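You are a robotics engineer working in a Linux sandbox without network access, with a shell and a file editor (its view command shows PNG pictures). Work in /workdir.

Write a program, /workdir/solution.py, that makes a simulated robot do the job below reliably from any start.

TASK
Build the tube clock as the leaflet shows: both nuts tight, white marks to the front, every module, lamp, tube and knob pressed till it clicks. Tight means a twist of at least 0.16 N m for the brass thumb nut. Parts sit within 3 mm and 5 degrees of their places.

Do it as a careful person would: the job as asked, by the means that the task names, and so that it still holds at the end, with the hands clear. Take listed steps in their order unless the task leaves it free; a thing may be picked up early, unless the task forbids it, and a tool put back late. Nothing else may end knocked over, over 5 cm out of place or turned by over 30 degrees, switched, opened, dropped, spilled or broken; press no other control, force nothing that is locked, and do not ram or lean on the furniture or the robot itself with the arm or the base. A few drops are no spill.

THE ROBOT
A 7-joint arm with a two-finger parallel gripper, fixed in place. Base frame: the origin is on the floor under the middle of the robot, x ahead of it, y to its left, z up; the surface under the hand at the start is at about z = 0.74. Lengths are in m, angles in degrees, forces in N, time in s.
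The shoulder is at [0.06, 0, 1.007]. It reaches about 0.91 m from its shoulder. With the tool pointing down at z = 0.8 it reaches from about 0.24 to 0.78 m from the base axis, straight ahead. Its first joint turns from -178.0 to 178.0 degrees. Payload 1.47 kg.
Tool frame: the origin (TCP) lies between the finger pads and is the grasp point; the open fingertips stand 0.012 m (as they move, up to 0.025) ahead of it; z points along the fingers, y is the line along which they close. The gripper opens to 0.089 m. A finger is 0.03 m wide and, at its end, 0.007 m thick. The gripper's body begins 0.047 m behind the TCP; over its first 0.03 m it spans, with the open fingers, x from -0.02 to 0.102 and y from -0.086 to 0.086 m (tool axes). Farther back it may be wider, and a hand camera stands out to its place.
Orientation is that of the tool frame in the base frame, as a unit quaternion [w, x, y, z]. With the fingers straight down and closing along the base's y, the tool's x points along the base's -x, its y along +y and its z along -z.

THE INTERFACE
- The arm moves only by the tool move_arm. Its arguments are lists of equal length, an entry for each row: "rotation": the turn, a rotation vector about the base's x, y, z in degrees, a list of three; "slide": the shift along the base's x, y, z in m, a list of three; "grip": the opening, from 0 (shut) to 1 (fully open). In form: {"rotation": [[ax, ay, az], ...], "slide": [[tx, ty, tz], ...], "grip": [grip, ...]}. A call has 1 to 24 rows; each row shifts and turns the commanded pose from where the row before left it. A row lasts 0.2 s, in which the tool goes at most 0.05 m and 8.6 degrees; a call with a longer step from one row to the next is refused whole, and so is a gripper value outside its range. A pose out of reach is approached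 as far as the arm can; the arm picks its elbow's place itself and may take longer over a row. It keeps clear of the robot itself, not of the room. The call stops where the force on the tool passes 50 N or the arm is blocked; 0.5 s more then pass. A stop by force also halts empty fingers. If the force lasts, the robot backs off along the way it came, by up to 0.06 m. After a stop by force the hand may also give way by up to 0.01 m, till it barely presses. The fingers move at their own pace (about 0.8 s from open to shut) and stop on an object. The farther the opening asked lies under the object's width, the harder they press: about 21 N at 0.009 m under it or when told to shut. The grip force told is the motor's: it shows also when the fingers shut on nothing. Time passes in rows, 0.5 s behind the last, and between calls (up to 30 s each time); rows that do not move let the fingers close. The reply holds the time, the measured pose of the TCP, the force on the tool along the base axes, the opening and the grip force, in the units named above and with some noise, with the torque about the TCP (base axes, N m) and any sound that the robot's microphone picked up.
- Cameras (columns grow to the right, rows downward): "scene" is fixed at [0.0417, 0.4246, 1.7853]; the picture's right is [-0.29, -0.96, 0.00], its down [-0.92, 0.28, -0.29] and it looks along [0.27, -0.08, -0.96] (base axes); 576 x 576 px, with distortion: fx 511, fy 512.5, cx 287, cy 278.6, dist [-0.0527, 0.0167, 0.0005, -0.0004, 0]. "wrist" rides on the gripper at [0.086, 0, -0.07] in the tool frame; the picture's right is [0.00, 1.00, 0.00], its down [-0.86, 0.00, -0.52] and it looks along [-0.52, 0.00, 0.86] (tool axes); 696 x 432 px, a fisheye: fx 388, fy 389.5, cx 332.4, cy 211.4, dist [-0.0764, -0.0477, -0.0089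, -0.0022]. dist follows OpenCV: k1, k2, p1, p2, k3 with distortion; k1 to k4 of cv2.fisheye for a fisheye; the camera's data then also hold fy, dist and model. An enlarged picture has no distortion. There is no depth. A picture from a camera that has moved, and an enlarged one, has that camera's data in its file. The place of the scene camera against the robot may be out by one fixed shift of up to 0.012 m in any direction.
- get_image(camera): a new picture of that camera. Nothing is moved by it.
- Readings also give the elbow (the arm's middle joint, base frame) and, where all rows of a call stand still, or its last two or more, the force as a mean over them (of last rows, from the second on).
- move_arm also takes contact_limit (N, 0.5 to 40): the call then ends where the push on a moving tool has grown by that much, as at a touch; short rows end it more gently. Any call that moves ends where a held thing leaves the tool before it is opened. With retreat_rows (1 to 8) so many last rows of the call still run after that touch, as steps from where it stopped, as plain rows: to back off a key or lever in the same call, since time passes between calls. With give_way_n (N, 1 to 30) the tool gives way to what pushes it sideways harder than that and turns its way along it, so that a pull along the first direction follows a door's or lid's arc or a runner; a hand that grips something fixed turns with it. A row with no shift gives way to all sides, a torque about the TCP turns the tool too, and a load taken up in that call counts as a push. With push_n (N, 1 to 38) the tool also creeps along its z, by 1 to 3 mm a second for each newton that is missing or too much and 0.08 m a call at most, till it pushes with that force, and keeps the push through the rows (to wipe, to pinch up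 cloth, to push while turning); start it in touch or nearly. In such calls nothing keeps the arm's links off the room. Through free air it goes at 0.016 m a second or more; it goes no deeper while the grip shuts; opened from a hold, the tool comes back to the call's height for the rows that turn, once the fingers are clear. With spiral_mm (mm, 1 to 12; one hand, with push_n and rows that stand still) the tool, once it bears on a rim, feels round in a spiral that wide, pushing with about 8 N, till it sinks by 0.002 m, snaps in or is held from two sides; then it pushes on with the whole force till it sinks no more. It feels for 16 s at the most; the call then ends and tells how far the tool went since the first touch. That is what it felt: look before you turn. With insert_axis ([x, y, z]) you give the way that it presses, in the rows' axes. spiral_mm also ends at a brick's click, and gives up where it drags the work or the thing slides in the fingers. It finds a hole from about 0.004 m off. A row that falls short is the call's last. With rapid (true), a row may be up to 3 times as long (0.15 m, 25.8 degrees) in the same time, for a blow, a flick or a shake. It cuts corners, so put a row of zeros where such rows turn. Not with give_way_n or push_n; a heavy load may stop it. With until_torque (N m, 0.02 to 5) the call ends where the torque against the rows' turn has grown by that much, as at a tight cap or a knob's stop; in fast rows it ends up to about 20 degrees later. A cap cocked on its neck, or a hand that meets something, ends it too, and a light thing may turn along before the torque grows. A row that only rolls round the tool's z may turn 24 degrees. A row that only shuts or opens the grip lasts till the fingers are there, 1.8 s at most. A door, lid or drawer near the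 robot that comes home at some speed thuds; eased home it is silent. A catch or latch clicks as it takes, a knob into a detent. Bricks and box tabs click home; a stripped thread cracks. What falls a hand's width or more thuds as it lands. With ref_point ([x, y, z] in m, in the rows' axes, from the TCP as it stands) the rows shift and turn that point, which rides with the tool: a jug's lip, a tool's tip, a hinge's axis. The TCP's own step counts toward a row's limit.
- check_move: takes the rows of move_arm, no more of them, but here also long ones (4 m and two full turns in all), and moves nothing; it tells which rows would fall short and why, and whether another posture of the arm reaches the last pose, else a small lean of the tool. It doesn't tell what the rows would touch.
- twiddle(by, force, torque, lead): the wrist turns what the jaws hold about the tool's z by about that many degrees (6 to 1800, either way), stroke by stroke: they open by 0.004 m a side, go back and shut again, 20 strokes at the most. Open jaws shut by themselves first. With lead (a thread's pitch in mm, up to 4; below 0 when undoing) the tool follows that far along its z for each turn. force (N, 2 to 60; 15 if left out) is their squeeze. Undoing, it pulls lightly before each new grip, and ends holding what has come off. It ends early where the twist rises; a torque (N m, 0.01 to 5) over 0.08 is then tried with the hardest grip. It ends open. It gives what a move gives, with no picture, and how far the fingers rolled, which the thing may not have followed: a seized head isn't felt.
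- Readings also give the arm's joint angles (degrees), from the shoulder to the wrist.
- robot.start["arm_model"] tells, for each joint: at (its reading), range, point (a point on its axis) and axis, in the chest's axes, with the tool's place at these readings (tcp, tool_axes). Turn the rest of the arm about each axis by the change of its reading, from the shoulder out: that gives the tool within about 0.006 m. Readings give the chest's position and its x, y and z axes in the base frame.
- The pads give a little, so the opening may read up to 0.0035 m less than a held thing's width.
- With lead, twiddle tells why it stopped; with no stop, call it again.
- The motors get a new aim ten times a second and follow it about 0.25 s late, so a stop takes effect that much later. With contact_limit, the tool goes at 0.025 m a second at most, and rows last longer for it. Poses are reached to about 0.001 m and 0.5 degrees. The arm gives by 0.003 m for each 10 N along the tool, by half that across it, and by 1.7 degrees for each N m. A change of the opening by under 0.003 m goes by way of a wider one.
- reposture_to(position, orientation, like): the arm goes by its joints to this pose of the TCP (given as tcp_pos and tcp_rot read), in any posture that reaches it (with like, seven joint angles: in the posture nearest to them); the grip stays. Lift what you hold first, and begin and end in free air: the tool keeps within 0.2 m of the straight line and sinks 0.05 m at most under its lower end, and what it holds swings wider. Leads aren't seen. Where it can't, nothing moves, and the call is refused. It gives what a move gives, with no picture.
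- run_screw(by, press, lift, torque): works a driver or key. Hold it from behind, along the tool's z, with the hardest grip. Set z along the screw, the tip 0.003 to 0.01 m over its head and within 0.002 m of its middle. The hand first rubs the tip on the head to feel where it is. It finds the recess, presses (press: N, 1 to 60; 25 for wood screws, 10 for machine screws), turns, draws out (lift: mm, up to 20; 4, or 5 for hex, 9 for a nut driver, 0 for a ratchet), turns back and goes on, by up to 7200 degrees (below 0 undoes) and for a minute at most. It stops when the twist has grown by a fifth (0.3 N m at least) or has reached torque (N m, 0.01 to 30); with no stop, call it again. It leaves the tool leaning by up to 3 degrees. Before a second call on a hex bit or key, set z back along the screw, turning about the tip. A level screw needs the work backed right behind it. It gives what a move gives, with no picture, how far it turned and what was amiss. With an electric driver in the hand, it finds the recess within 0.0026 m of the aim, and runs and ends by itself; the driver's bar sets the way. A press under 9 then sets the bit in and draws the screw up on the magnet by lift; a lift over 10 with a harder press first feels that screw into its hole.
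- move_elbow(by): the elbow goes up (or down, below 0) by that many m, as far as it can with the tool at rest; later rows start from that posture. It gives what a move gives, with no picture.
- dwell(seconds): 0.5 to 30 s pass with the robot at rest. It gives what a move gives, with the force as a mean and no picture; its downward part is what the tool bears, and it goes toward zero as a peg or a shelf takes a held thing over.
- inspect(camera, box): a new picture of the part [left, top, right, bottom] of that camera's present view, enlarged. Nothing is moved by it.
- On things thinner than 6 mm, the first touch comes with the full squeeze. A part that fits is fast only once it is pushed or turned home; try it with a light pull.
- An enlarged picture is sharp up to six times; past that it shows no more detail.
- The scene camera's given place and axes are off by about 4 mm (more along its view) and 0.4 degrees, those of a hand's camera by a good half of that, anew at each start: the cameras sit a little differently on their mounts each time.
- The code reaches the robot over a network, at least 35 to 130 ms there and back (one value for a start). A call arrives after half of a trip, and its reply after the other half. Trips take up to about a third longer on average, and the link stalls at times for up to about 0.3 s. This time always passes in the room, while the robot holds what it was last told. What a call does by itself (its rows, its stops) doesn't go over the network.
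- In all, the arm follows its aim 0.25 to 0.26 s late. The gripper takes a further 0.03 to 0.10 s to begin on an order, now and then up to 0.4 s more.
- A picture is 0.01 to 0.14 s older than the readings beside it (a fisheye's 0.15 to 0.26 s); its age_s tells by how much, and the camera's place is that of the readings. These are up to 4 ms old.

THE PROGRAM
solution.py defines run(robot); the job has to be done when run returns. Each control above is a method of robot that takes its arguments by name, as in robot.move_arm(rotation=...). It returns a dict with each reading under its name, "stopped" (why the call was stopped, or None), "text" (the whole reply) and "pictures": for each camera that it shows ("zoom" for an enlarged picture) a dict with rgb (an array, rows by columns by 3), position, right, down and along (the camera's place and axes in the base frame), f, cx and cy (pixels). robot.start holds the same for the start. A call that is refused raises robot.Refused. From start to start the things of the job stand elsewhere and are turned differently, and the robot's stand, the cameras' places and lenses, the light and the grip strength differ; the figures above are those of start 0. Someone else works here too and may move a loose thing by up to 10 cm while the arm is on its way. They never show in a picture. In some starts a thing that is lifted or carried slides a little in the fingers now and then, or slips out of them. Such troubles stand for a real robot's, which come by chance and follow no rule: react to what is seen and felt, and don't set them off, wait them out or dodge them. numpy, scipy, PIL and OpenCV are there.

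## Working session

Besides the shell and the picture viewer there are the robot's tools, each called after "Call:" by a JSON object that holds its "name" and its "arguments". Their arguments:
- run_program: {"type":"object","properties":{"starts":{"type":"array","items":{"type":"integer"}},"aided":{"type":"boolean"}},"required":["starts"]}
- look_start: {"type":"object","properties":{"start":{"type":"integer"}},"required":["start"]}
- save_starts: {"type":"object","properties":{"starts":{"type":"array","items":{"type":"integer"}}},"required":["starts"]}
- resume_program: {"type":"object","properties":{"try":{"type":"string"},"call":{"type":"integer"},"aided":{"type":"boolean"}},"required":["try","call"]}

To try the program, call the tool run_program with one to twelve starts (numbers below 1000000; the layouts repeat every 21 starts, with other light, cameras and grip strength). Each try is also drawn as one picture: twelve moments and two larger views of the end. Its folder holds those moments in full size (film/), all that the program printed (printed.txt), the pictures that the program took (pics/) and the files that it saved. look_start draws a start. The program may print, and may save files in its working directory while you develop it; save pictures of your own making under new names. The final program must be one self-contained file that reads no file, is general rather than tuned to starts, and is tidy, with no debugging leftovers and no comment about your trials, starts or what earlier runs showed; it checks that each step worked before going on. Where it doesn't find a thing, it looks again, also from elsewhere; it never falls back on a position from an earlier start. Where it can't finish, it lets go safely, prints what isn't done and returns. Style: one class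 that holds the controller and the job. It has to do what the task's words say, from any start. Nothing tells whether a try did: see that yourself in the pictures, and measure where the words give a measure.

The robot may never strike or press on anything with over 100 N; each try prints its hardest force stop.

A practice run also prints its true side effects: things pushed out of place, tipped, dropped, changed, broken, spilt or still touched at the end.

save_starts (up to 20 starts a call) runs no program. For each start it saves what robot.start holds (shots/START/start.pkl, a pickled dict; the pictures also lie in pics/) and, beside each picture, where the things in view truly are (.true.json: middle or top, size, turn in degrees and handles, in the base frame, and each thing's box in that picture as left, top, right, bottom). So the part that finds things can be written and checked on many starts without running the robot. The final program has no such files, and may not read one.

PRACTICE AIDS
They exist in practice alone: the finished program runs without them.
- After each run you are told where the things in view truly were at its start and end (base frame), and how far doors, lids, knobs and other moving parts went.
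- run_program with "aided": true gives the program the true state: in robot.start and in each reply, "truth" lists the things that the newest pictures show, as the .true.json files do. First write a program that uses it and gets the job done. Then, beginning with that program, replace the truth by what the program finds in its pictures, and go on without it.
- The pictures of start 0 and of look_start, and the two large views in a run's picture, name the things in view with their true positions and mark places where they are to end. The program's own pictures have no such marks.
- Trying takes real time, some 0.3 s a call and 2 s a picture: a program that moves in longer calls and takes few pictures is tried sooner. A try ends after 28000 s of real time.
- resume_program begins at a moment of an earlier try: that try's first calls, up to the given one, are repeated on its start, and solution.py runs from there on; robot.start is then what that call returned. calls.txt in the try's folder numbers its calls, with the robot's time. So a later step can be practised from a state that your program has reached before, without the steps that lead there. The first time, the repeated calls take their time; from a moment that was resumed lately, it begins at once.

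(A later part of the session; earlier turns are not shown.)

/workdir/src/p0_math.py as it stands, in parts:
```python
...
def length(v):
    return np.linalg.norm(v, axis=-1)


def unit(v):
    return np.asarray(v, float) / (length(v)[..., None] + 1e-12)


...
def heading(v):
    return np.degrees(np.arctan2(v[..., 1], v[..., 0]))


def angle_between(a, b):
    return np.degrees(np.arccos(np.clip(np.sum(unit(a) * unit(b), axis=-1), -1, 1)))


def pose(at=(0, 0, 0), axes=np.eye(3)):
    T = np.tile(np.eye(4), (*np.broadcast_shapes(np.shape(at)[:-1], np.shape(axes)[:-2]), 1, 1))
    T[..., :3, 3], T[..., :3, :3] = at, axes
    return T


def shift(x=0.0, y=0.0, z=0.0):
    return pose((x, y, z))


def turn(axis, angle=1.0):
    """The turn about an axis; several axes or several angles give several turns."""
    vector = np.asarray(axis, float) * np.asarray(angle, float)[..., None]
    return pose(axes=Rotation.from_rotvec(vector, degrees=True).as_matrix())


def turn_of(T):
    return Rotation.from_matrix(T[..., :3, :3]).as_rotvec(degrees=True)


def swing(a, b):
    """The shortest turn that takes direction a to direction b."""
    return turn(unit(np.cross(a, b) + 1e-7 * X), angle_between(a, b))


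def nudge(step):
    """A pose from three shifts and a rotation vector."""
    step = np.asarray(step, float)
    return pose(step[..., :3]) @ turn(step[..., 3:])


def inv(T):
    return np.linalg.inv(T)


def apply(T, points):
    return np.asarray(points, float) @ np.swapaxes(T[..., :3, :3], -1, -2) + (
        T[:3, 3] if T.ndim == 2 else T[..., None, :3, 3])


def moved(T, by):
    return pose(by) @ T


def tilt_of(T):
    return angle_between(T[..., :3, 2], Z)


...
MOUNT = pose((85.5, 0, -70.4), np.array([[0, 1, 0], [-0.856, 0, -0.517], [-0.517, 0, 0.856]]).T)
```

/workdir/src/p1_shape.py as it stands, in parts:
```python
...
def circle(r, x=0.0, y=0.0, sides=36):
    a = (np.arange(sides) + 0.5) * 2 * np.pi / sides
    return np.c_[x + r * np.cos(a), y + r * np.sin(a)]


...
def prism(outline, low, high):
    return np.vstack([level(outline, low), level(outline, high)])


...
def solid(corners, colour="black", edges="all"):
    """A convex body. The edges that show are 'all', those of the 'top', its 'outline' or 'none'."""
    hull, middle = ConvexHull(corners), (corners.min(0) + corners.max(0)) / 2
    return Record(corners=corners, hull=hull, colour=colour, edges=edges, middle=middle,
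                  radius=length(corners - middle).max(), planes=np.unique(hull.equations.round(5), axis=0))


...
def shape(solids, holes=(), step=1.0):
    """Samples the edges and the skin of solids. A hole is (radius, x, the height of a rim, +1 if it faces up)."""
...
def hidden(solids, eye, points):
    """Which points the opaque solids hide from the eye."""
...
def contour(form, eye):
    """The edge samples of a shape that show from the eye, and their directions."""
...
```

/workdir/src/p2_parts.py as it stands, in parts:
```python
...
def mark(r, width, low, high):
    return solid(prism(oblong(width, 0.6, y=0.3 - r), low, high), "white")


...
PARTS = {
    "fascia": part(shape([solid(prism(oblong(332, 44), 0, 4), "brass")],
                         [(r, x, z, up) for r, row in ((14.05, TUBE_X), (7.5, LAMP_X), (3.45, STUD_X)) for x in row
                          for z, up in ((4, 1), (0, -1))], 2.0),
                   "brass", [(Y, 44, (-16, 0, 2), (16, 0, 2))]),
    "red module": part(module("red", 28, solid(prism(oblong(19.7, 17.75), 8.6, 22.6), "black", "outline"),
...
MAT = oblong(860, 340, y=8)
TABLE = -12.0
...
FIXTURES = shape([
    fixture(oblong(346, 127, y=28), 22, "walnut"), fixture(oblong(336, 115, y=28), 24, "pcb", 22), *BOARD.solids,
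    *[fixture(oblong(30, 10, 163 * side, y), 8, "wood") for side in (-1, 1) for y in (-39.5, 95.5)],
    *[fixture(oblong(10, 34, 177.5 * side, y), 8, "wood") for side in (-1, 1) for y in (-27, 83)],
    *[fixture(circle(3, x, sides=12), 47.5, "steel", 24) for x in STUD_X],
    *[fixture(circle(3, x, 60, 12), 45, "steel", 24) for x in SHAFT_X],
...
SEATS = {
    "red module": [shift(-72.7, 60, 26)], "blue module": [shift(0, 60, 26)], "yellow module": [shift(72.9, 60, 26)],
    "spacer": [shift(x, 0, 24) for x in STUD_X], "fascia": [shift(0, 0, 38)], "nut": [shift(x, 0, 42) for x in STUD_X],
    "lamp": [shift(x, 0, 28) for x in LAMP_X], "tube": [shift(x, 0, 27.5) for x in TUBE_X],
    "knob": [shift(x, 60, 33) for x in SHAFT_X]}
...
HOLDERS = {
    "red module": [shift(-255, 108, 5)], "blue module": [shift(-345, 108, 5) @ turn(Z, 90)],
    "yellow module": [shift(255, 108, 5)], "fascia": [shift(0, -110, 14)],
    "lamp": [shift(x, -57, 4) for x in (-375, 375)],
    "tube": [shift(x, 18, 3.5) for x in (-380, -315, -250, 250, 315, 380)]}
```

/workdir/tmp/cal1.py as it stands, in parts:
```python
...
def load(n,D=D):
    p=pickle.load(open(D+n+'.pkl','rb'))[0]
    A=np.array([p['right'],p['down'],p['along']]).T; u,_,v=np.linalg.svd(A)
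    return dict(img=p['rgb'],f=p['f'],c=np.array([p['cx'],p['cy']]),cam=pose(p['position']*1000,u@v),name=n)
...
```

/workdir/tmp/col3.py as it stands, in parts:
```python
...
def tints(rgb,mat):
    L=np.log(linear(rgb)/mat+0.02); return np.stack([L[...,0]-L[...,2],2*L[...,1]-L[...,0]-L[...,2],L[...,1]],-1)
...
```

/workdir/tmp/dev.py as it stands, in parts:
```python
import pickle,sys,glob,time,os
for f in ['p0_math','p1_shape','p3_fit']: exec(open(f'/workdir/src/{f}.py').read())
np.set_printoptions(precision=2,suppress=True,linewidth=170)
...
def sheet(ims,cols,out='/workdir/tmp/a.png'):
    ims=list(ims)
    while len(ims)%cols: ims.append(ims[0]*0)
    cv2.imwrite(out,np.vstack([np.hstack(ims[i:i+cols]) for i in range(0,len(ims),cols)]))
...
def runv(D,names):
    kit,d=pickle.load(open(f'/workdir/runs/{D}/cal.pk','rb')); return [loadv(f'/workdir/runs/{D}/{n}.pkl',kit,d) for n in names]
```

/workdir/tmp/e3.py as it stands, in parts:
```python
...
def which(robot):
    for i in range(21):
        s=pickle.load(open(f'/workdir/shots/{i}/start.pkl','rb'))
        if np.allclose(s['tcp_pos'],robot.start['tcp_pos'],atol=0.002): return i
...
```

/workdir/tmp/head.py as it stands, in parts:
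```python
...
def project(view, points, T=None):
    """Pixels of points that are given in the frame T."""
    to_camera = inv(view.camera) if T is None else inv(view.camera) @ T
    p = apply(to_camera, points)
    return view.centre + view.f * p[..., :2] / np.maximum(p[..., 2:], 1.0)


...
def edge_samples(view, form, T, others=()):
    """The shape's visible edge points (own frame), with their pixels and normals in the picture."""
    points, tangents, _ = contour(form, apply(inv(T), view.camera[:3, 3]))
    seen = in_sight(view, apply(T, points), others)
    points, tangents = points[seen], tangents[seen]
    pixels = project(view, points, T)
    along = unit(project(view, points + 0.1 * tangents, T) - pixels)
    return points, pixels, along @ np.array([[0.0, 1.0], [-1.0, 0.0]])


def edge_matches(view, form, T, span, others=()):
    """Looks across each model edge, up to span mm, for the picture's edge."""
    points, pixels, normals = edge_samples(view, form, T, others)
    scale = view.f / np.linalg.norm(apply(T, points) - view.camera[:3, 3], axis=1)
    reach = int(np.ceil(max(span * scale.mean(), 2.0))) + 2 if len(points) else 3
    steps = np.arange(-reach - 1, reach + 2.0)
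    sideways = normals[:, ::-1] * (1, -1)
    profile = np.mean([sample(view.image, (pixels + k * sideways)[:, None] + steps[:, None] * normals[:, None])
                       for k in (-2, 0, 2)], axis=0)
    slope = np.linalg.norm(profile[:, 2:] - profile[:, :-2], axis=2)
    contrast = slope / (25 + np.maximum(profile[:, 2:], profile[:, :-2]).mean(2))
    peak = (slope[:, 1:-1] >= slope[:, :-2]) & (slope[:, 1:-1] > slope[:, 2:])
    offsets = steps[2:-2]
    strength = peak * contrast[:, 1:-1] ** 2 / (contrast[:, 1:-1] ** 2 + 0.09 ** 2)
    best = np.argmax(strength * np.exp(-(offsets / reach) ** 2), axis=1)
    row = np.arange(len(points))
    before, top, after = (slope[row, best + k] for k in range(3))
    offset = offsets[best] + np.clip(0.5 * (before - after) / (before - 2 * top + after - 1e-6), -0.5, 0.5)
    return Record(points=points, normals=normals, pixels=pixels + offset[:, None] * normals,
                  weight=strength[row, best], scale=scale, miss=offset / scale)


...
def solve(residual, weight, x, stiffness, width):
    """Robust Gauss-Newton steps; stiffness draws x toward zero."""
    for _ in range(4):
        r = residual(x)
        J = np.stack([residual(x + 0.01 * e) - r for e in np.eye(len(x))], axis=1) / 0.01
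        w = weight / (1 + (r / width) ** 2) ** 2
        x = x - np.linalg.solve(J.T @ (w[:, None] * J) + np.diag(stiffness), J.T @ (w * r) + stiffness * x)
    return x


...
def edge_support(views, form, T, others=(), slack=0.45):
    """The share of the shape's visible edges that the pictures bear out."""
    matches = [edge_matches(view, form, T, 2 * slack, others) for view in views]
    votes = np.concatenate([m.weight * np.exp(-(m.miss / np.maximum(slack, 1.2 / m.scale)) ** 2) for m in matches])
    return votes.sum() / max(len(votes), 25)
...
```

```bash
cd /workdir; cat > src/p3_fit.py <<'E'


# ---------------------------------------------------------------------------
# Reliefs: the height of what stands on the table, in cells of 1 mm.
# ---------------------------------------------------------------------------
RELIEF_CORNER, RELIEF_SIZE = np.array([-640, -400]), np.array([1281, 841])


def cell_of(points):
    return np.clip((points[..., :2] - RELIEF_CORNER + 0.5).astype(int), 0, RELIEF_SIZE - 1)


def height_under(relief, points):
    cell = cell_of(points)
    return relief[cell[..., 0], cell[..., 1]]


def with_solids(relief, solids, T=np.eye(4)):
    relief = relief.copy()
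    for body in solids:
        planes, cells = body.planes @ inv(T) + (0, 0, 1e-9, 0), cell_of(apply(T, body.corners))
        box = tuple(slice(low, high + 1) for low, high in zip(cells.min(0), cells.max(0)))
        z = -((np.moveaxis(np.mgrid[box], 0, -1) + RELIEF_CORNER) @ planes[:, :2].T + planes[:, 3]) / planes[:, 2]
        top, bottom = z[..., planes[:, 2] > 0].min(-1), z[..., planes[:, 2] < 0].max(-1)
        relief[box] = np.where(top >= bottom, np.maximum(top, relief[box]), relief[box])
    return relief


def widened(relief, margin):
    return cv2.dilate(relief, cv2.getStructuringElement(cv2.MORPH_ELLIPSE, (2 * margin + 1, 2 * margin + 1)))


def headroom(relief, points, poses):
    """How far the points, put at each pose, could sink before they touch the relief."""
    points = apply(poses, points)
    return (points[..., 2] - height_under(relief, points)).min(-1)


FLOOR = with_solids(np.full(RELIEF_SIZE, TABLE, np.float32), [solid(prism(MAT, TABLE, 0))])
BARE_KIT = with_solids(FLOOR, FIXTURES.solids)


# ---------------------------------------------------------------------------
# Fitting shapes to the edges in pictures. A view has image, f, centre, camera
# (its pose) and hand (the fingers that may hide things, as a shape and a pose).
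# ---------------------------------------------------------------------------
def project(view, points, T=np.eye(4)):
    """Pixels of points that are given in the frame T."""
    p = apply(inv(view.camera) @ T, points)
    return view.centre + view.f * p[..., :2] / np.maximum(p[..., 2:], 1.0)


def sample(image, pixels, border=cv2.BORDER_REPLICATE):
    flat = pixels.reshape(-1, 2).astype(np.float32)
    grid = np.vstack([flat, np.zeros((-len(flat) % 512 or 512, 2), np.float32)]).reshape(-1, 512, 2)
    values = cv2.remap(image, grid, None, cv2.INTER_LINEAR, borderMode=border)
    return values.reshape(-1, *image.shape[2:])[:len(flat)].reshape(*pixels.shape[:-1], *image.shape[2:])


def in_frame(view, points):
    pixels = project(view, points)
    return np.all((pixels > 3) & (pixels < np.array(view.image.shape[1::-1]) - 4), axis=-1)


def in_sight(view, points, others=()):
    """Which points lie in the picture and behind neither the hand nor the other (shape, pose) pairs."""
    seen = in_frame(view, points)
    for form, T in [*others, *view.hand]:
        if seen.any():
            seen[seen] = ~hidden(form.solids, apply(inv(T), view.camera[:3, 3]), apply(inv(T), points[seen]))
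    return seen


def edge_samples(view, form, T, others=()):
    """The shape's visible edge points (own frame), with their pixels and normals in the picture."""
    points, tangents = contour(form, apply(inv(T), view.camera[:3, 3]))
    seen = in_sight(view, apply(T, points), others)
    points, tangents = points[seen], tangents[seen]
    pixels = project(view, points, T)
    along = unit(project(view, points + 0.1 * tangents, T) - pixels)
    return points, pixels, along[:, ::-1] * (-1, 1)


def edge_matches(view, form, T, span, others=()):
    """Looks across each model edge, up to span mm, for the picture's edge."""
    points, pixels, normals = edge_samples(view, form, T, others)
    scale = view.f / length(apply(T, points) - view.camera[:3, 3])
    reach = int(np.ceil(max(span * scale.mean(), 2.0))) + 2 if len(points) else 3
    steps = np.arange(-reach - 1, reach + 2.0)
    sideways = normals[:, ::-1] * (1, -1)
    profile = np.mean([sample(view.image, (pixels + k * sideways)[:, None] + steps[:, None] * normals[:, None])
                       for k in (-2, 0, 2)], axis=0)
    slope = length(profile[:, 2:] - profile[:, :-2])
    contrast = slope / (25 + np.maximum(profile[:, 2:], profile[:, :-2]).mean(2))
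    peak = (slope[:, 1:-1] >= slope[:, :-2]) & (slope[:, 1:-1] > slope[:, 2:])
    offsets = steps[2:-2]
    strength = peak * contrast[:, 1:-1] ** 2 / (contrast[:, 1:-1] ** 2 + 0.09 ** 2)
    best = np.argmax(strength * np.exp(-(offsets / reach) ** 2), axis=1)
    row = np.arange(len(points))
    before, top, after = (slope[row, best + k] for k in range(3))
    offset = offsets[best] + np.clip(0.5 * (before - after) / (before - 2 * top + after - 1e-6), -0.5, 0.5)
    return Record(points=points, normals=normals, pixels=pixels + offset[:, None] * normals,
                  weight=strength[row, best], scale=scale, miss=offset / scale)


def misses(view, match, T):
    return np.sum((project(view, match.points, T) - match.pixels) * match.normals, axis=1) / match.scale


def solve(residual, weight, x, stiffness, width):
    """Robust Gauss-Newton steps; stiffness draws x toward zero."""
    for _ in range(4):
        r = residual(x)
        J = np.stack([residual(x + 0.01 * e) - r for e in np.eye(len(x))], axis=1) / 0.01
        w = weight / (1 + (r / width) ** 2) ** 2
        x = x - np.linalg.solve(J.T @ (w[:, None] * J) + np.diag(stiffness), J.T @ (w * r) + stiffness * x)
    return x


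def fit(views, form, T, frame, stiffness, others=(), spans=(2.5, 1.5, 0.8, 0.5)):
    """Shifts and turns the pose T, along and about the frame's axes, till the shape's edges lie on the pictures'."""
    def place(x):
        return frame @ nudge(x) @ inv(frame) @ T

    def residual(x):
        there = place(x)
        return np.concatenate([misses(view, match, there) for view, match in zip(views, matches)])

    x = np.zeros(6)
    for span in spans:
        matches = [edge_matches(view, form, place(x), span, others) for view in views]
        x = solve(residual, np.concatenate([match.weight for match in matches]), x, np.array(stiffness), 0.6 * span)
    return place(x)


def edge_support(views, form, T, others=(), slack=0.45):
    """The share of the shape's visible edges that the pictures bear out."""
    matches = [edge_matches(view, form, T, 2 * slack, others) for view in views]
    votes = np.concatenate([m.weight * np.exp(-(m.miss / np.maximum(slack, 1.2 / m.scale)) ** 2) for m in matches])
    return votes.sum() / max(len(votes), 40)
E
cat > src/p4_find.py <<'E'


# ---------------------------------------------------------------------------
# Finding parts by their colours. A tint is (warmth, greenness, lightness):
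# logarithms of the light, taken against the mat's own colour.
# ---------------------------------------------------------------------------
# A material's tints, and how far they spread: along the hue, across it and in lightness.
MATERIALS = {
    "mat": [((0, 0, 0), (0.3, 0.2, 2.0))],
    "wood": [((2.0, 0.05, 0.2), (0.5, 0.33, 1.7))],
    "black": [((0.4, -0.1, -3.0), (0.9, 0.4, 1.6))],
    "pcb": [((0.6, -0.2, -1.5), (0.6, 0.35, 3.5))],
    "walnut": [((1.4, -0.45, -2.5), (1.2, 0.35, 1.7))],
    "glass": [((0.95, 0, -1.0), (0.65, 0.3, 2.4))],
    "mica": [((1.2, 0, -0.6), (0.5, 0.25, 2.2))],
    "white": [((0.7, -0.1, 0.4), (0.55, 0.35, 2.0))],
    "steel": [((0.8, -0.15, 0), (0.55, 0.35, 2.2))],
    "cream": [((1.45, 0.3, 0.3), (0.75, 0.4, 2.0))],
    "brass": [((2.9, 1.0, -0.5), (1.7, 0.9, 3.0)), ((1.1, 0.6, 1.6), (1.1, 0.6, 0.6))],
    "yellow": [((3.6, 2.0, 0), (2.2, 0.6, 2.5))],
    "red": [((3.2, -2.5, -2.5), (2.8, 0.6, 2.5))],
    "blue": [((-2.2, -0.7, -2.0), (1.7, 0.55, 2.0))],
    "orange": [((2.9, -0.6, -1.3), (1.4, 0.35, 1.6))],
}
SHRINK = 2


def light_of(rgb):
    """Undoes the camera's tone curve."""
    return -np.log(1 - (np.asarray(rgb, np.float32) / 255) ** 2.2 / 1.03)


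def tints_of(rgb, mat):
    red, green, blue = np.moveaxis(np.log(light_of(rgb) / mat + 0.02), -1, 0)
    return np.stack([red - blue, 2 * green - red - blue, green], axis=-1).astype(np.float32)


def likeness(tints, material):
    like = 0.0
    for middle, spread in MATERIALS[material]:
        axes = turn(Z, heading(np.array(middle)))[:3, :3] / spread
        like = np.maximum(like, 1 / (1 + np.sum(((tints - np.float32(middle)) @ np.float32(axes)) ** 2, axis=-1) ** 3))
    return like


def silhouette(view, solids, T=np.eye(4), margin=1):
    """Where the solids show, in the view's small maps."""
    mask = np.zeros(view.tints.shape[:2], np.uint8)
    for body in solids:
        pixels = np.clip(project(view, body.corners, T) / SHRINK, -2000, 2000)
        cv2.fillConvexPoly(mask, cv2.convexHull((pixels * 8).astype(np.int32)), 1, shift=3)
    return widened(mask, margin) > 0


def evidence(view, material):
    """A map from 1, where the view shows the material and not what lies bare there, to -1."""
    if not view.maps:
        bare = np.maximum(likeness(view.tints, "mat"), likeness(view.tints, "wood"))
        for colour in {body.colour for body in FIXTURES.solids}:
            there = silhouette(view, [body for body in FIXTURES.solids if body.colour == colour], margin=2)
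            bare[there] = np.maximum(bare[there], likeness(view.tints[there], colour))
        view.maps["bare"] = bare
    if material not in view.maps:
        like, bare = likeness(view.tints, material), view.maps["bare"]
        view.maps[material] = like * (1 - 1.1 * bare) - (1 - like) * (0.6 + 0.4 * bare)
    return view.maps[material]


def cover(view, known):
    """Weighs each pixel: not at all on the hand, and against any new find on the known (shape, pose) pairs."""
    view.weight, view.taken = np.ones(view.tints.shape[:2], np.float32), np.zeros(view.tints.shape[:2], bool)
    for form, T in known:
        if in_frame(view, apply(T, form.skin[::20, :3])).any():
            view.taken |= silhouette(view, form.solids, T)
    view.weight[view.taken] = 0.5
    for form, T in view.hand:
        view.weight[silhouette(view, form.solids, T, 3)] = 0


def proof(view, material):
    """The weighed evidence and its weight, as the two layers of a map."""
    return np.dstack([np.where(view.taken, -0.1, evidence(view, material)) * view.weight, view.weight])


def colour_merit(views, part, poses):
    """How well the pictures show the part's colours at each of the poses, from -1 to 1."""
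    total, whole = np.zeros((len(poses), 2)), 0.0
    points, normals, index = part.probes[:, :3], part.probes[:, 3:6], part.probes[:, 6]
    for view in views:
        eyes = apply(inv(poses), view.camera[None, :3, 3])
        facing = np.maximum(unit(eyes - points.mean(0))[:, 0] @ normals.T, 0)
        pixels = project(view, points, poses) / SHRINK
        for k, body in enumerate(part.solids):
            values = sample(proof(view, body.colour), pixels[:, index == k], cv2.BORDER_CONSTANT)
            total += np.einsum("pn,pnk->pk", facing[:, index == k], values)
        whole = whole + facing.sum(1) / len(views)
    enough = min(len(views), 1.5) * whole * min(1.0, 150 / part.size.max())
    return total[:, 0] / np.maximum(total[:, 1], enough)


def showing(views, point, radius=0.0):
    """The views that take in a place."""
    return [view for view in views if in_frame(view, point + radius * np.array([0 * X, X, -X, Y, -Y])).any()]


def likely_places(views, part, ground, count):
    """The places where several views show the part's chief colour."""
    radius = {"orange": 2.0, "glass": 8.0}.get(part.colour, part.size[1] / 4)
    grid = np.moveaxis(np.mgrid[-520:520:3.0, -250:270:3.0], 0, -1)
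    floor = height_under(ground, grid)
    points = np.stack([np.dstack([grid, floor + above]) for above in (7, 15, 28, 42)])
    total = np.zeros((*points.shape[:-1], 2), np.float32)
    for view in views:
        blur = radius * view.f / view.distance / SHRINK / 1.5
        seen = in_frame(view, points)
        total[seen] += sample(cv2.GaussianBlur(proof(view, part.colour), (0, 0), blur), project(view, points[seen]) / SHRINK)
    merit = total[..., 0] / np.maximum(total[..., 1], min(len(views), 1.7)) - np.reshape((0, 0.02, 0.1, 0.2), (4, 1, 1))
    merit[total[..., 1] < 0.3] = -1
    places = []
    while len(places) < count and merit.max() > -0.3:
        places.append(points[np.unravel_index(np.argmax(merit), merit.shape)])
        merit[:, length(grid - places[-1][:2]) < max(18, 0.3 * part.size.max())] = -1
    return places


def hunt(views, part, place, ground, rng):
    """The pose near a place at which the part's colours suit the pictures best, by random search."""
    count, tilts = 1200, tilt_of(part.rests)
    odds = 1 / (np.abs(tilts - tilts[:, None]) < 8).sum(1) * np.where((tilts > 170) & part.keyed, 0.2, 1)
    lean = rng.normal(0, 22, (count, 3)) * (rng.random((count, 1)) < 0.3) * (1, 1, 0)
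    poses = turn(Z, rng.uniform(0, 360, count)) @ turn(lean) @ part.rests[rng.choice(len(odds), count, p=odds / odds.sum())]
    poses = moved(poses, place + rng.normal(0, 0.2 * part.size.max(), (count, 3)) * (1, 1, 0))
    poses = moved(poses, -np.outer(headroom(ground, part.probes[:, :3], poses), Z))
    arm = np.array([np.delete(part.size, k).max() / 2 for k in range(3)])
    spread = np.r_[3 + part.size / 25, np.minimum(np.degrees(3.5 / arm), 15)]
    for share in (1.3, 1, 0.7, 0.5, 0.35, 0.2, 0):
        merit = colour_merit(views, part, poses) - 0.012 * np.abs(headroom(ground, part.probes[:, :3], poses))
        best = poses[np.argsort(-merit)[:25]]
        steps = pose(part.middle) @ nudge(rng.normal(0, 1, (250, 6)) * spread * share) @ pose(-part.middle)
        poses = np.concatenate([best, np.repeat(best, 10, axis=0) @ steps])
    return poses[0]


def middle_of(part, T):
    return apply(T, part.middle)


def settled(kind, T, ground):
    """The pose made level with the part's nearest way of resting, and put on what bears it."""
    part = PARTS[kind]
    up, ups = T[2, :3], part.rests[:, 2, :3]
    if part.is_round:
        ups = (turn(Z, heading(up) - heading(ups))[:, :3, :3] @ ups[..., None])[..., 0]
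    frame = pose(middle_of(part, T))
    T = frame @ swing(T[:3, :3] @ ups[np.argmin(angle_between(ups, up))], Z) @ inv(frame) @ T
    gaps = [T[2, 3] - place[2, 3] for place in SEATS[kind] + HOLDERS.get(kind, []) if length((T - place)[:2, 3]) < 3]
    gap = min([headroom(ground, part.corners, T), *gaps], key=abs)
    return moved(T, (0, 0, -gap * (abs(gap) < 4)))


def mark_spin(views, part, T, others):
    """The turn about its axis that brings a tube's or lamp's mark where it shows, and the mark's contrast."""
    spins = np.arange(0, 360, 2.0)
    r = part.size[0] / 2
    rings = apply(T @ turn(Z, spins), [(0, -r - 0.3, z) for z in (12.5, 14, 15.5, 17)])
    flank = int(round(np.degrees(3.4 / r) / 2))
    contrast = np.full((len(views), len(spins)), np.nan)
    for k, view in enumerate(views):
        facing = np.sum(unit(view.camera[:3, 3] - rings[:, 0]) * -(T @ turn(Z, spins))[:, :3, 1], axis=1)
        seen = in_sight(view, rings.reshape(-1, 3), others).reshape(-1, 4).all(1) & (facing > 0.15)
        light = np.log(sample(view.image, project(view, rings)).min(-1) + 12).min(1)
        core = np.minimum(np.roll(light, flank // 4), np.roll(light, -(flank // 4)))
        step = core - np.maximum(np.roll(light, flank), np.roll(light, -flank))
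        contrast[k, seen] = step[seen]
    votes = np.nansum(contrast, 0) / np.maximum(np.isfinite(contrast).sum(0), 1)
    votes = sum(np.roll(votes, k) for k in (-1, 0, 1)) / 3
    return spins[np.argmax(votes)], votes.max()


def refine(views, kind, T, ground, others, spans=(2.5, 1.5, 0.8, 0.5)):
    """Fits a part to the pictures, starting from the pose T. Gives its pose and how well that is borne out."""
    part = PARTS[kind]

    def fitted(T, free, spans):
        frame = pose(middle_of(part, T)) @ turn(Z, heading(T[:3, 2]))
        lying = part.is_round and abs(T[2, 2]) < 0.1
        stiffness = (0.3, 0.3, 0.3, 0.02, 0.02, 0.02) if free else (0.3, 0.3, 60, 0.02 if lying else 1e5, 1e5, 0.02)
        T = fit(views, part, T, frame, stiffness, others, spans)
        return Record(kind=kind, T=T, support=edge_support(views, part, T, others) - 0.04 * free)

    free = fitted(T, True, spans)
    finds = [free, fitted(settled(kind, free.T, ground), False, spans[1:]), fitted(settled(kind, T, ground), False, spans)]
    find = max(finds, key=lambda find: find.support)
    find.colours = colour_merit(views, part, find.T[None])[0]
    find.merit = find.support + 0.5 * find.colours
    return find


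def appraise(views, kind, T, ground, others):
    """Like refine, but also tries the part the other way round and looks for its mark."""
    part = PARTS[kind]
    find = refine(views, kind, T, ground, others)
    flip = pose(part.middle) @ turn(X if part.is_round else Z, 180) @ pose(-part.middle)
    if kind not in ("spacer", "fascia"):
        find = max(find, refine(views, kind, find.T @ flip, ground, others), key=lambda find: find.merit)
    elif tilt_of(find.T) > 90:
        find.T = find.T @ pose(part.middle) @ turn(X, 180) @ pose(-part.middle)
    find.spin_known = not (part.keyed and part.is_round)
    if not find.spin_known:
        spin, contrast = mark_spin(views, part, find.T, others)
        if contrast > 0.3:
            find = refine(views, kind, find.T @ turn(Z, spin), ground, others, (1.2, 0.8, 0.5))
        find.spin_known, find.contrast = contrast > 0.3, contrast
    return find
E
cat > src/p2b_hand.py <<'E'


# ---------------------------------------------------------------------------
# The hand, in the tool frame.
# ---------------------------------------------------------------------------
WIDEST = 88.5
PAD = np.array([[-15.5, -40], [15.5, -40], [15.5, -2], [13.5, 0], [-13.5, 0], [-15.5, -2]])


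def finger_reach(width):
    """How far the fingertips stand ahead of the TCP."""
    return np.sqrt(55 ** 2 - (width / 2 - 10) ** 2) - 30


def block(x, y, z):
    return np.array(list(itertools.product(x, y, z)), float)


def finger(width):
    """The corners of a finger's pad, its holder and its links."""
    y, tip = width / 2, finger_reach(width)
    links = [(y + 2, tip - 42), (y + 6, tip - 33), (y + 21, tip - 35), (y + 36, tip - 55),
             (54 + 0.39 * width, -38 - 0.3 * width), (54 + 0.39 * width, -95), (0, -60)]
    return [np.array([(x, y + out, tip + z) for x, z in PAD for out in (0, 6.5)]),
            block((-8, 8), (y + 6, y + 13), (tip - 45, tip - 8)),
            np.array([(x, y, z) for y, z in links for x in (-15, 15)])]


@functools.cache
def fingers(narrow, wide):
    """The room that the fingers sweep between two openings."""
    swept = [np.vstack(pair) * (1, side, 1) for pair in zip(finger(narrow), finger(wide)) for side in (-1, 1)]
    return shape([solid(corners) for corners in swept], step=6)


PALM = shape([solid(np.vstack([block((-26, 26), (-53, 53), [-44]), block((-40, 40), (-53, 53), (-130, -150))])),
              solid(block((30, 113), (-17, 17), (-60, -104))), solid(block((-62, -30), (-19, 19), (-75, -138))),
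              solid(prism(circle(45, sides=8), -230, -150))], step=11)


@functools.cache
def hand_points(narrow, wide):
    forms = fingers(narrow, wide), PALM
    points = np.vstack([points[:, :3] for form in forms for points in (form.corners, form.edges, form.skin)])
    return points[(points[:, 2] > -80) | (length(points[:, :2]) > 42)]
E
sed -i "s/for f in \['p0_math','p1_shape','p3_fit'\]/for f in ['p0_math','p1_shape','p2_parts','p2b_hand','p3_fit','p4_find']/; /^exec(open('.workdir.src.p2_parts/d" tmp/dev.py
cat >> tmp/dev.py <<'E'
def dress(V,mat,width=88,dist=360):
    for v in V:
        v.tints=tints_of(cv2.resize(v.image,None,fx=1/SHRINK,fy=1/SHRINK,interpolation=cv2.INTER_AREA),mat); v.maps={}; v.distance=dist
        v.hand=[(fingers(width,width),v.camera@inv(MOUNT))]
    return V
def matref(D):
    v=runv(D,['c0'])[0]; g=np.array([(x,y,0.) for x in range(-200,200,5) for y in (-65,-55,110,125,140)]); return np.median(light_of(sample(v.image,project(v,g[in_sight(v,g)]))),0)
E
cat > tmp/t1.py <<'E'
exec(open('tmp/dev.py').read())
rng=np.random.default_rng(0)
s=int(sys.argv[1]); D=f'010_start{s}'; V=dress(runv(D,[f's{k}' for k in range(16)]),matref(D)); print(len(hand_points(13,20)))
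things=[]
def known(): return [(PARTS[f.kind],f.T) for f in things]
def show(tag,f,t): print(tag,f.kind,middle_of(PARTS[f.kind],f.T).round(1),'tilt %.0f yaw %.0f sup %.2f col %.2f'%(tilt_of(f.T),heading(f.T[:3,0]),f.support,f.colours),'mark %.2f'%getattr(f,'contrast',0),'%.1fs'%(time.time()-t))
ground=BARE_KIT
for v in V: cover(v,[])
def add(f):
    global ground
    things.append(f); ground=with_solids(ground,PARTS[f.kind].solids,f.T)
    for v in V: cover(v,known())
for kind,H in HOLDERS.items():
    for T in H:
        t=time.time(); W=showing(V,middle_of(PARTS[kind],T),PARTS[kind].size.max()*.4); c=colour_merit(W,PARTS[kind],T[None])[0]
        if c<0: print('  empty',kind,T[:3,3],'%.2f'%c); continue
        f=appraise(W,kind,T,BARE_KIT,[(FIXTURES,np.eye(4))]+known()); show('home %.2f'%c,f,t)
        if f.merit>0.55: add(f)
for kind,part in PARTS.items():
    miss=len(SEATS[kind])-sum(f.kind==kind for f in things)
    if not miss: continue
    t=time.time(); F=[]
    for p in likely_places(V,part,ground,miss+2):
        W=showing(V,p,part.size.max()*.4); T=hunt(W,part,p,ground,rng); F.append(appraise(W,kind,T,ground,[(FIXTURES,np.eye(4))]+known())); show('  cand %s'%p.round(),F[-1],t)
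    for f in sorted(F,key=lambda f:-f.merit):
        if miss and f.merit>.4 and all(length(middle_of(part,f.T)-middle_of(PARTS[g.kind],g.T))>12 for g in things): add(f); miss-=1
E
python tmp/t1.py 15
```

```text
1561
home 0.08 red module [-255.2  108.4   16.4] tilt 0 yaw 0 sup 0.57 col 0.08 mark 0.00 2.6s
home 0.23 blue module [-345.3  108.4   13.8] tilt 0 yaw 90 sup 0.59 col 0.25 mark 0.00 1.8s
home 0.02 yellow module [254.8 107.3  15.6] tilt 0 yaw -0 sup 0.59 col 0.04 mark 0.00 1.4s
home 0.25 fascia [  -0.2 -110.    15.9] tilt 0 yaw -0 sup 0.67 col 0.25 mark 0.00 0.7s
  empty lamp [-375.  -57.    4.] -0.41
home 0.14 lamp [374.5 -57.9  34.9] tilt 0 yaw -1 sup 0.66 col 0.19 mark 0.47 1.4s
  empty tube [-380.    18.     3.5] -0.65
home 0.24 tube [-315.4   18.6   40.9] tilt 0 yaw -3 sup 0.51 col 0.24 mark 0.28 1.9s
home 0.28 tube [-250.4   18.3   40.9] tilt 0 yaw -0 sup 0.54 col 0.28 mark 0.24 2.0s
  empty tube [250.   18.    3.5] -0.71
home 0.05 tube [314.6  17.3  41. ] tilt 0 yaw -71 sup 0.57 col 0.17 mark 0.40 1.7s
home 0.29 tube [379.7  17.4  41. ] tilt 0 yaw -1 sup 0.64 col 0.30 mark 0.67 1.2s
  cand [-478.   38.   -5.] tube [-464.9   13.7   14. ] tilt 90 yaw 12 sup 0.09 col 0.63 mark 0.00 2.0s
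  cand [-478.   14.   -5.] tube [-463.7   14.7   12.2] tilt 90 yaw -172 sup 0.15 col 0.57 mark 0.01 3.5s
  cand [ 245. -223.   -5.] tube [ 263.5 -221.5    1.1] tilt 91 yaw 76 sup 0.23 col 0.50 mark 0.02 4.2s
  cand [-475.  -85.   -5.] tube [-463.5  -66.9    8.5] tilt 91 yaw 159 sup 0.15 col 0.58 mark 0.24 5.2s
  cand [-367.  -67.   42.] lamp [-369.2  -66.3   34.9] tilt 26 yaw -87 sup 0.47 col 0.07 mark 0.00 1.8s
  cand [ 230. -229.   13.] lamp [ 209.2 -239.9   14.7] tilt 180 yaw 56 sup 0.02 col 0.09 mark 0.00 2.4s
  cand [ 251. -229.   18.] lamp [ 212.9 -241.3    3.7] tilt 91 yaw 103 sup 0.03 col 0.28 mark 0.00 3.1s
  cand [161. 239.   3.] nut [160.6 237.3   5. ] tilt 90 yaw 21 sup 0.24 col 0.63 mark 0.00 2.3s
  cand [158. 221.  16.] nut [161.9 233.8   7.7] tilt 90 yaw -126 sup 0.23 col 0.76 mark 0.00 3.6s
  cand [  8. 239.  16.] nut [  7.4 250.3  -0. ] tilt 90 yaw 69 sup 0.26 col 0.61 mark 0.00 4.8s
  cand [ 299. -112.    7.] nut [ 297.1 -108.5   12. ] tilt 90 yaw -62 sup 0.27 col 0.66 mark 0.00 5.9s
  cand [323. 104.   7.] knob [324.7 107.1   7.6] tilt 179 yaw 170 sup 0.55 col 0.31 mark 0.00 3.2s
  cand [374. 104.   7.] knob [379.7 107.2   7.5] tilt 179 yaw 152 sup 0.54 col 0.30 mark 0.00 4.8s
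  cand [ 278. -181.   -5.] knob [ 290.5 -188.2   -0.8] tilt 90 yaw 149 sup 0.03 col 0.26 mark 0.00 5.4s
  cand [-220.  269.    3.] knob [-212.1  274.2    1.1] tilt 124 yaw 10 sup 0.12 col 0.24 mark 0.00 6.1s
  cand [ 17. 257.   3.] spacer [ 16.7 258.8  -1.6] tilt 51 yaw 7 sup 0.26 col 0.80 mark 0.00 0.9s
  cand [ 50. 254.   3.] spacer [ 45.8 249.6  -5.2] tilt 10 yaw -61 sup 0.22 col 0.81 mark 0.00 1.6s
  cand [  8. 233.  16.] spacer [ 10.9 250.9  -1.5] tilt 48 yaw 110 sup 0.24 col 0.74 mark 0.00 2.3s
  cand [ 254. -112.    7.] spacer [ 253.8 -108.1    7. ] tilt 0 yaw 52 sup 0.15 col 0.68 mark 0.00 3.0s
```

```bash
cd /workdir; cat > tmp/t2.py <<'E'
exec(open('tmp/dev.py').read())
ims=[]
for s,n,cl in ((15,'s7',('brass','glass','black','orange')),(15,'s6',('cream','yellow','glass','white')),(1,'s1',('brass','red','blue','glass'))):
    D=f'010_start{s}'; v=dress(runv(D,[n]),matref(D))[0]; cover(v,[])
    ims.append(cv2.resize(v.rgb[::-1,::-1,::-1],(300,300),interpolation=cv2.INTER_AREA))
    for c in cl:
        e=proof(v,c)[::-1,::-1,0]; im=cv2.resize(np.dstack([np.clip(-e,0,1)*120,np.clip(e,0,1)*255,np.clip(e,0,1)*255]).astype('u1'),(300,300)); cv2.putText(im,c,(4,14),0,.5,(0,255,0)); ims.append(im)
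sheet(ims,5)
E
python tmp/t2.py
```

```text
(no output)
```

View /workdir/tmp/a.png

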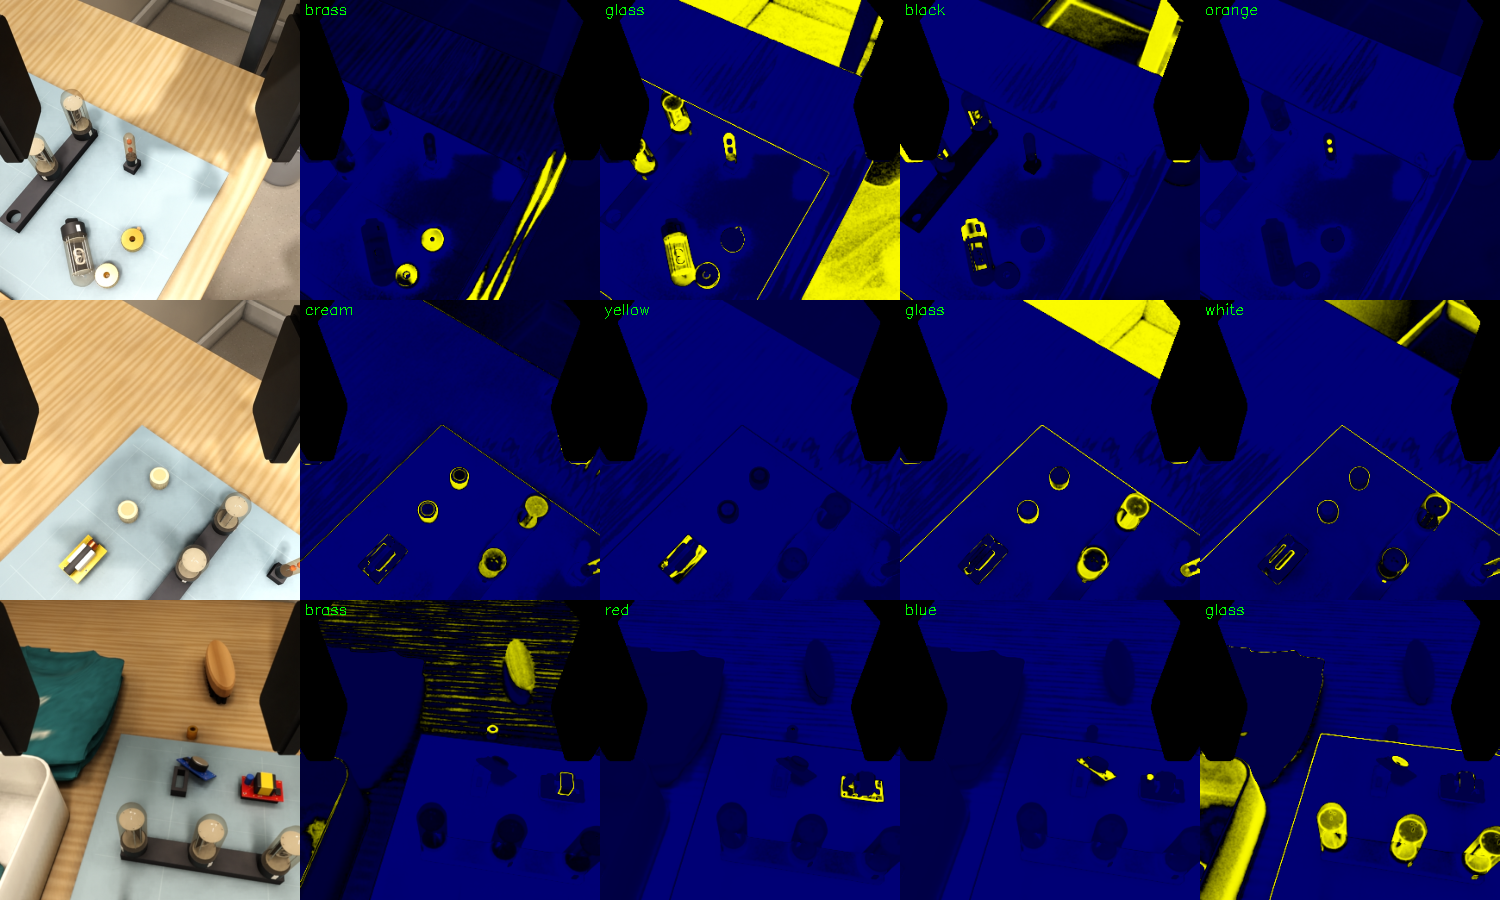

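```bash
cd /workdir; df -h . | tail -1; du -sh runs; ls runs/011_start12/pics | head -5; cat runs/011_start12/pics/$(ls runs/011_start12/pics | grep json | sed -n 5p) | cut -c1-600; echo; sed -n 20,24p runs/011_start12/calls.txt | cut -c1-200
python - <<'E'
exec(open('tmp/dev.py').read())
for n,k,T in (('knob_post','knob',shift(138,60,34)),('yel_post','yellow module',SEATS['yellow module'][0]),('red_post','red module',SEATS['red module'][0]),('blu_post','blue module',SEATS['blue module'][0]),('tube_post','tube',SEATS['tube'][5]),('lamp_post','lamp',SEATS['lamp'][1]),('spa_post','spacer',SEATS['spacer'][1])):
    V=dress(runv('011_start12',[n]),np.ones(3),34); o=[(FIXTURES,np.eye(4))]
    F=fit(V,PARTS[k],T,pose(T[:3,3]),(100,100,.1,1e3,1e3,.1),o,(3,2,1,.5)); print(n,F[:3,3],turn_of(F),round(edge_support(V,PARTS[k],F,o),2),round(edge_support(V,PARTS[k],T,o),2))
# scene test
for i in (0,1,2,7):
    p=pickle.load(open(f'shots/{i}/start.pkl','rb'))['pictures']['scene']; print({k:(v if np.ndim(v)<2 else v.shape) for k,v in p.items()}) if i==0 else 0
E
```

```text
/dev/vda        252G  2.2G   79G   3% /
711M	runs
000_scene.json
000_scene.png
000_wrist.json
000_wrist.png
005_zoom.json
{"position": [0.5198, 0.3364, 0.9487], "right": [0.17, -0.9855, 0.0004], "down": [-0.9145, -0.1576, 0.3727], "along": [-0.3672, -0.0638, -0.9279], "f": 636.6, "cx": 359.1, "cy": 347.6, "age_s": 0.242}

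20 31.2 s move_arm
21 33.4 s reposture_to
22 35.6 s move_arm
23 36.8 s move_arm
24 38.0 s move_arm
knob_post [137.95  59.99  36.34] [ 0.   -0.   -0.14] 0.66 0.28
yel_post [72.87 60.14 25.73] [-0.   -0.   -0.87] 0.76 0.57
red_post [-72.7   59.94  26.91] [ 0.   -0.    0.53] 0.65 0.48
blu_post [-0.02 60.06 26.88] [-0.   -0.    0.56] 0.73 0.53
tube_post [113.97   0.08  28.15] [-0.01 -0.   -0.14] 0.38 0.32
lamp_post [48.    0.11 27.78] [-0.01 -0.   -0.16] 0.67 0.56
spa_post [152.04   0.    23.14] [-0.    0.   -0.01] 0.72 0.56
{'position': array([0.04, 0.42, 1.79]), 'right': array([-0.29, -0.96,  0.  ]), 'down': array([-0.92,  0.28, -0.29]), 'along': array([ 0.27, -0.08, -0.96]), 'f': 511.0, 'cx': 287.0, 'cy': 278.6, 'fy': 512.5, 'dist': array([-0.05,  0.02,  0.  , -0.  ,  0.  ]), 'model': 'radial', 'age_s': 0.1, 'rgb': (576, 576, 3)}
```

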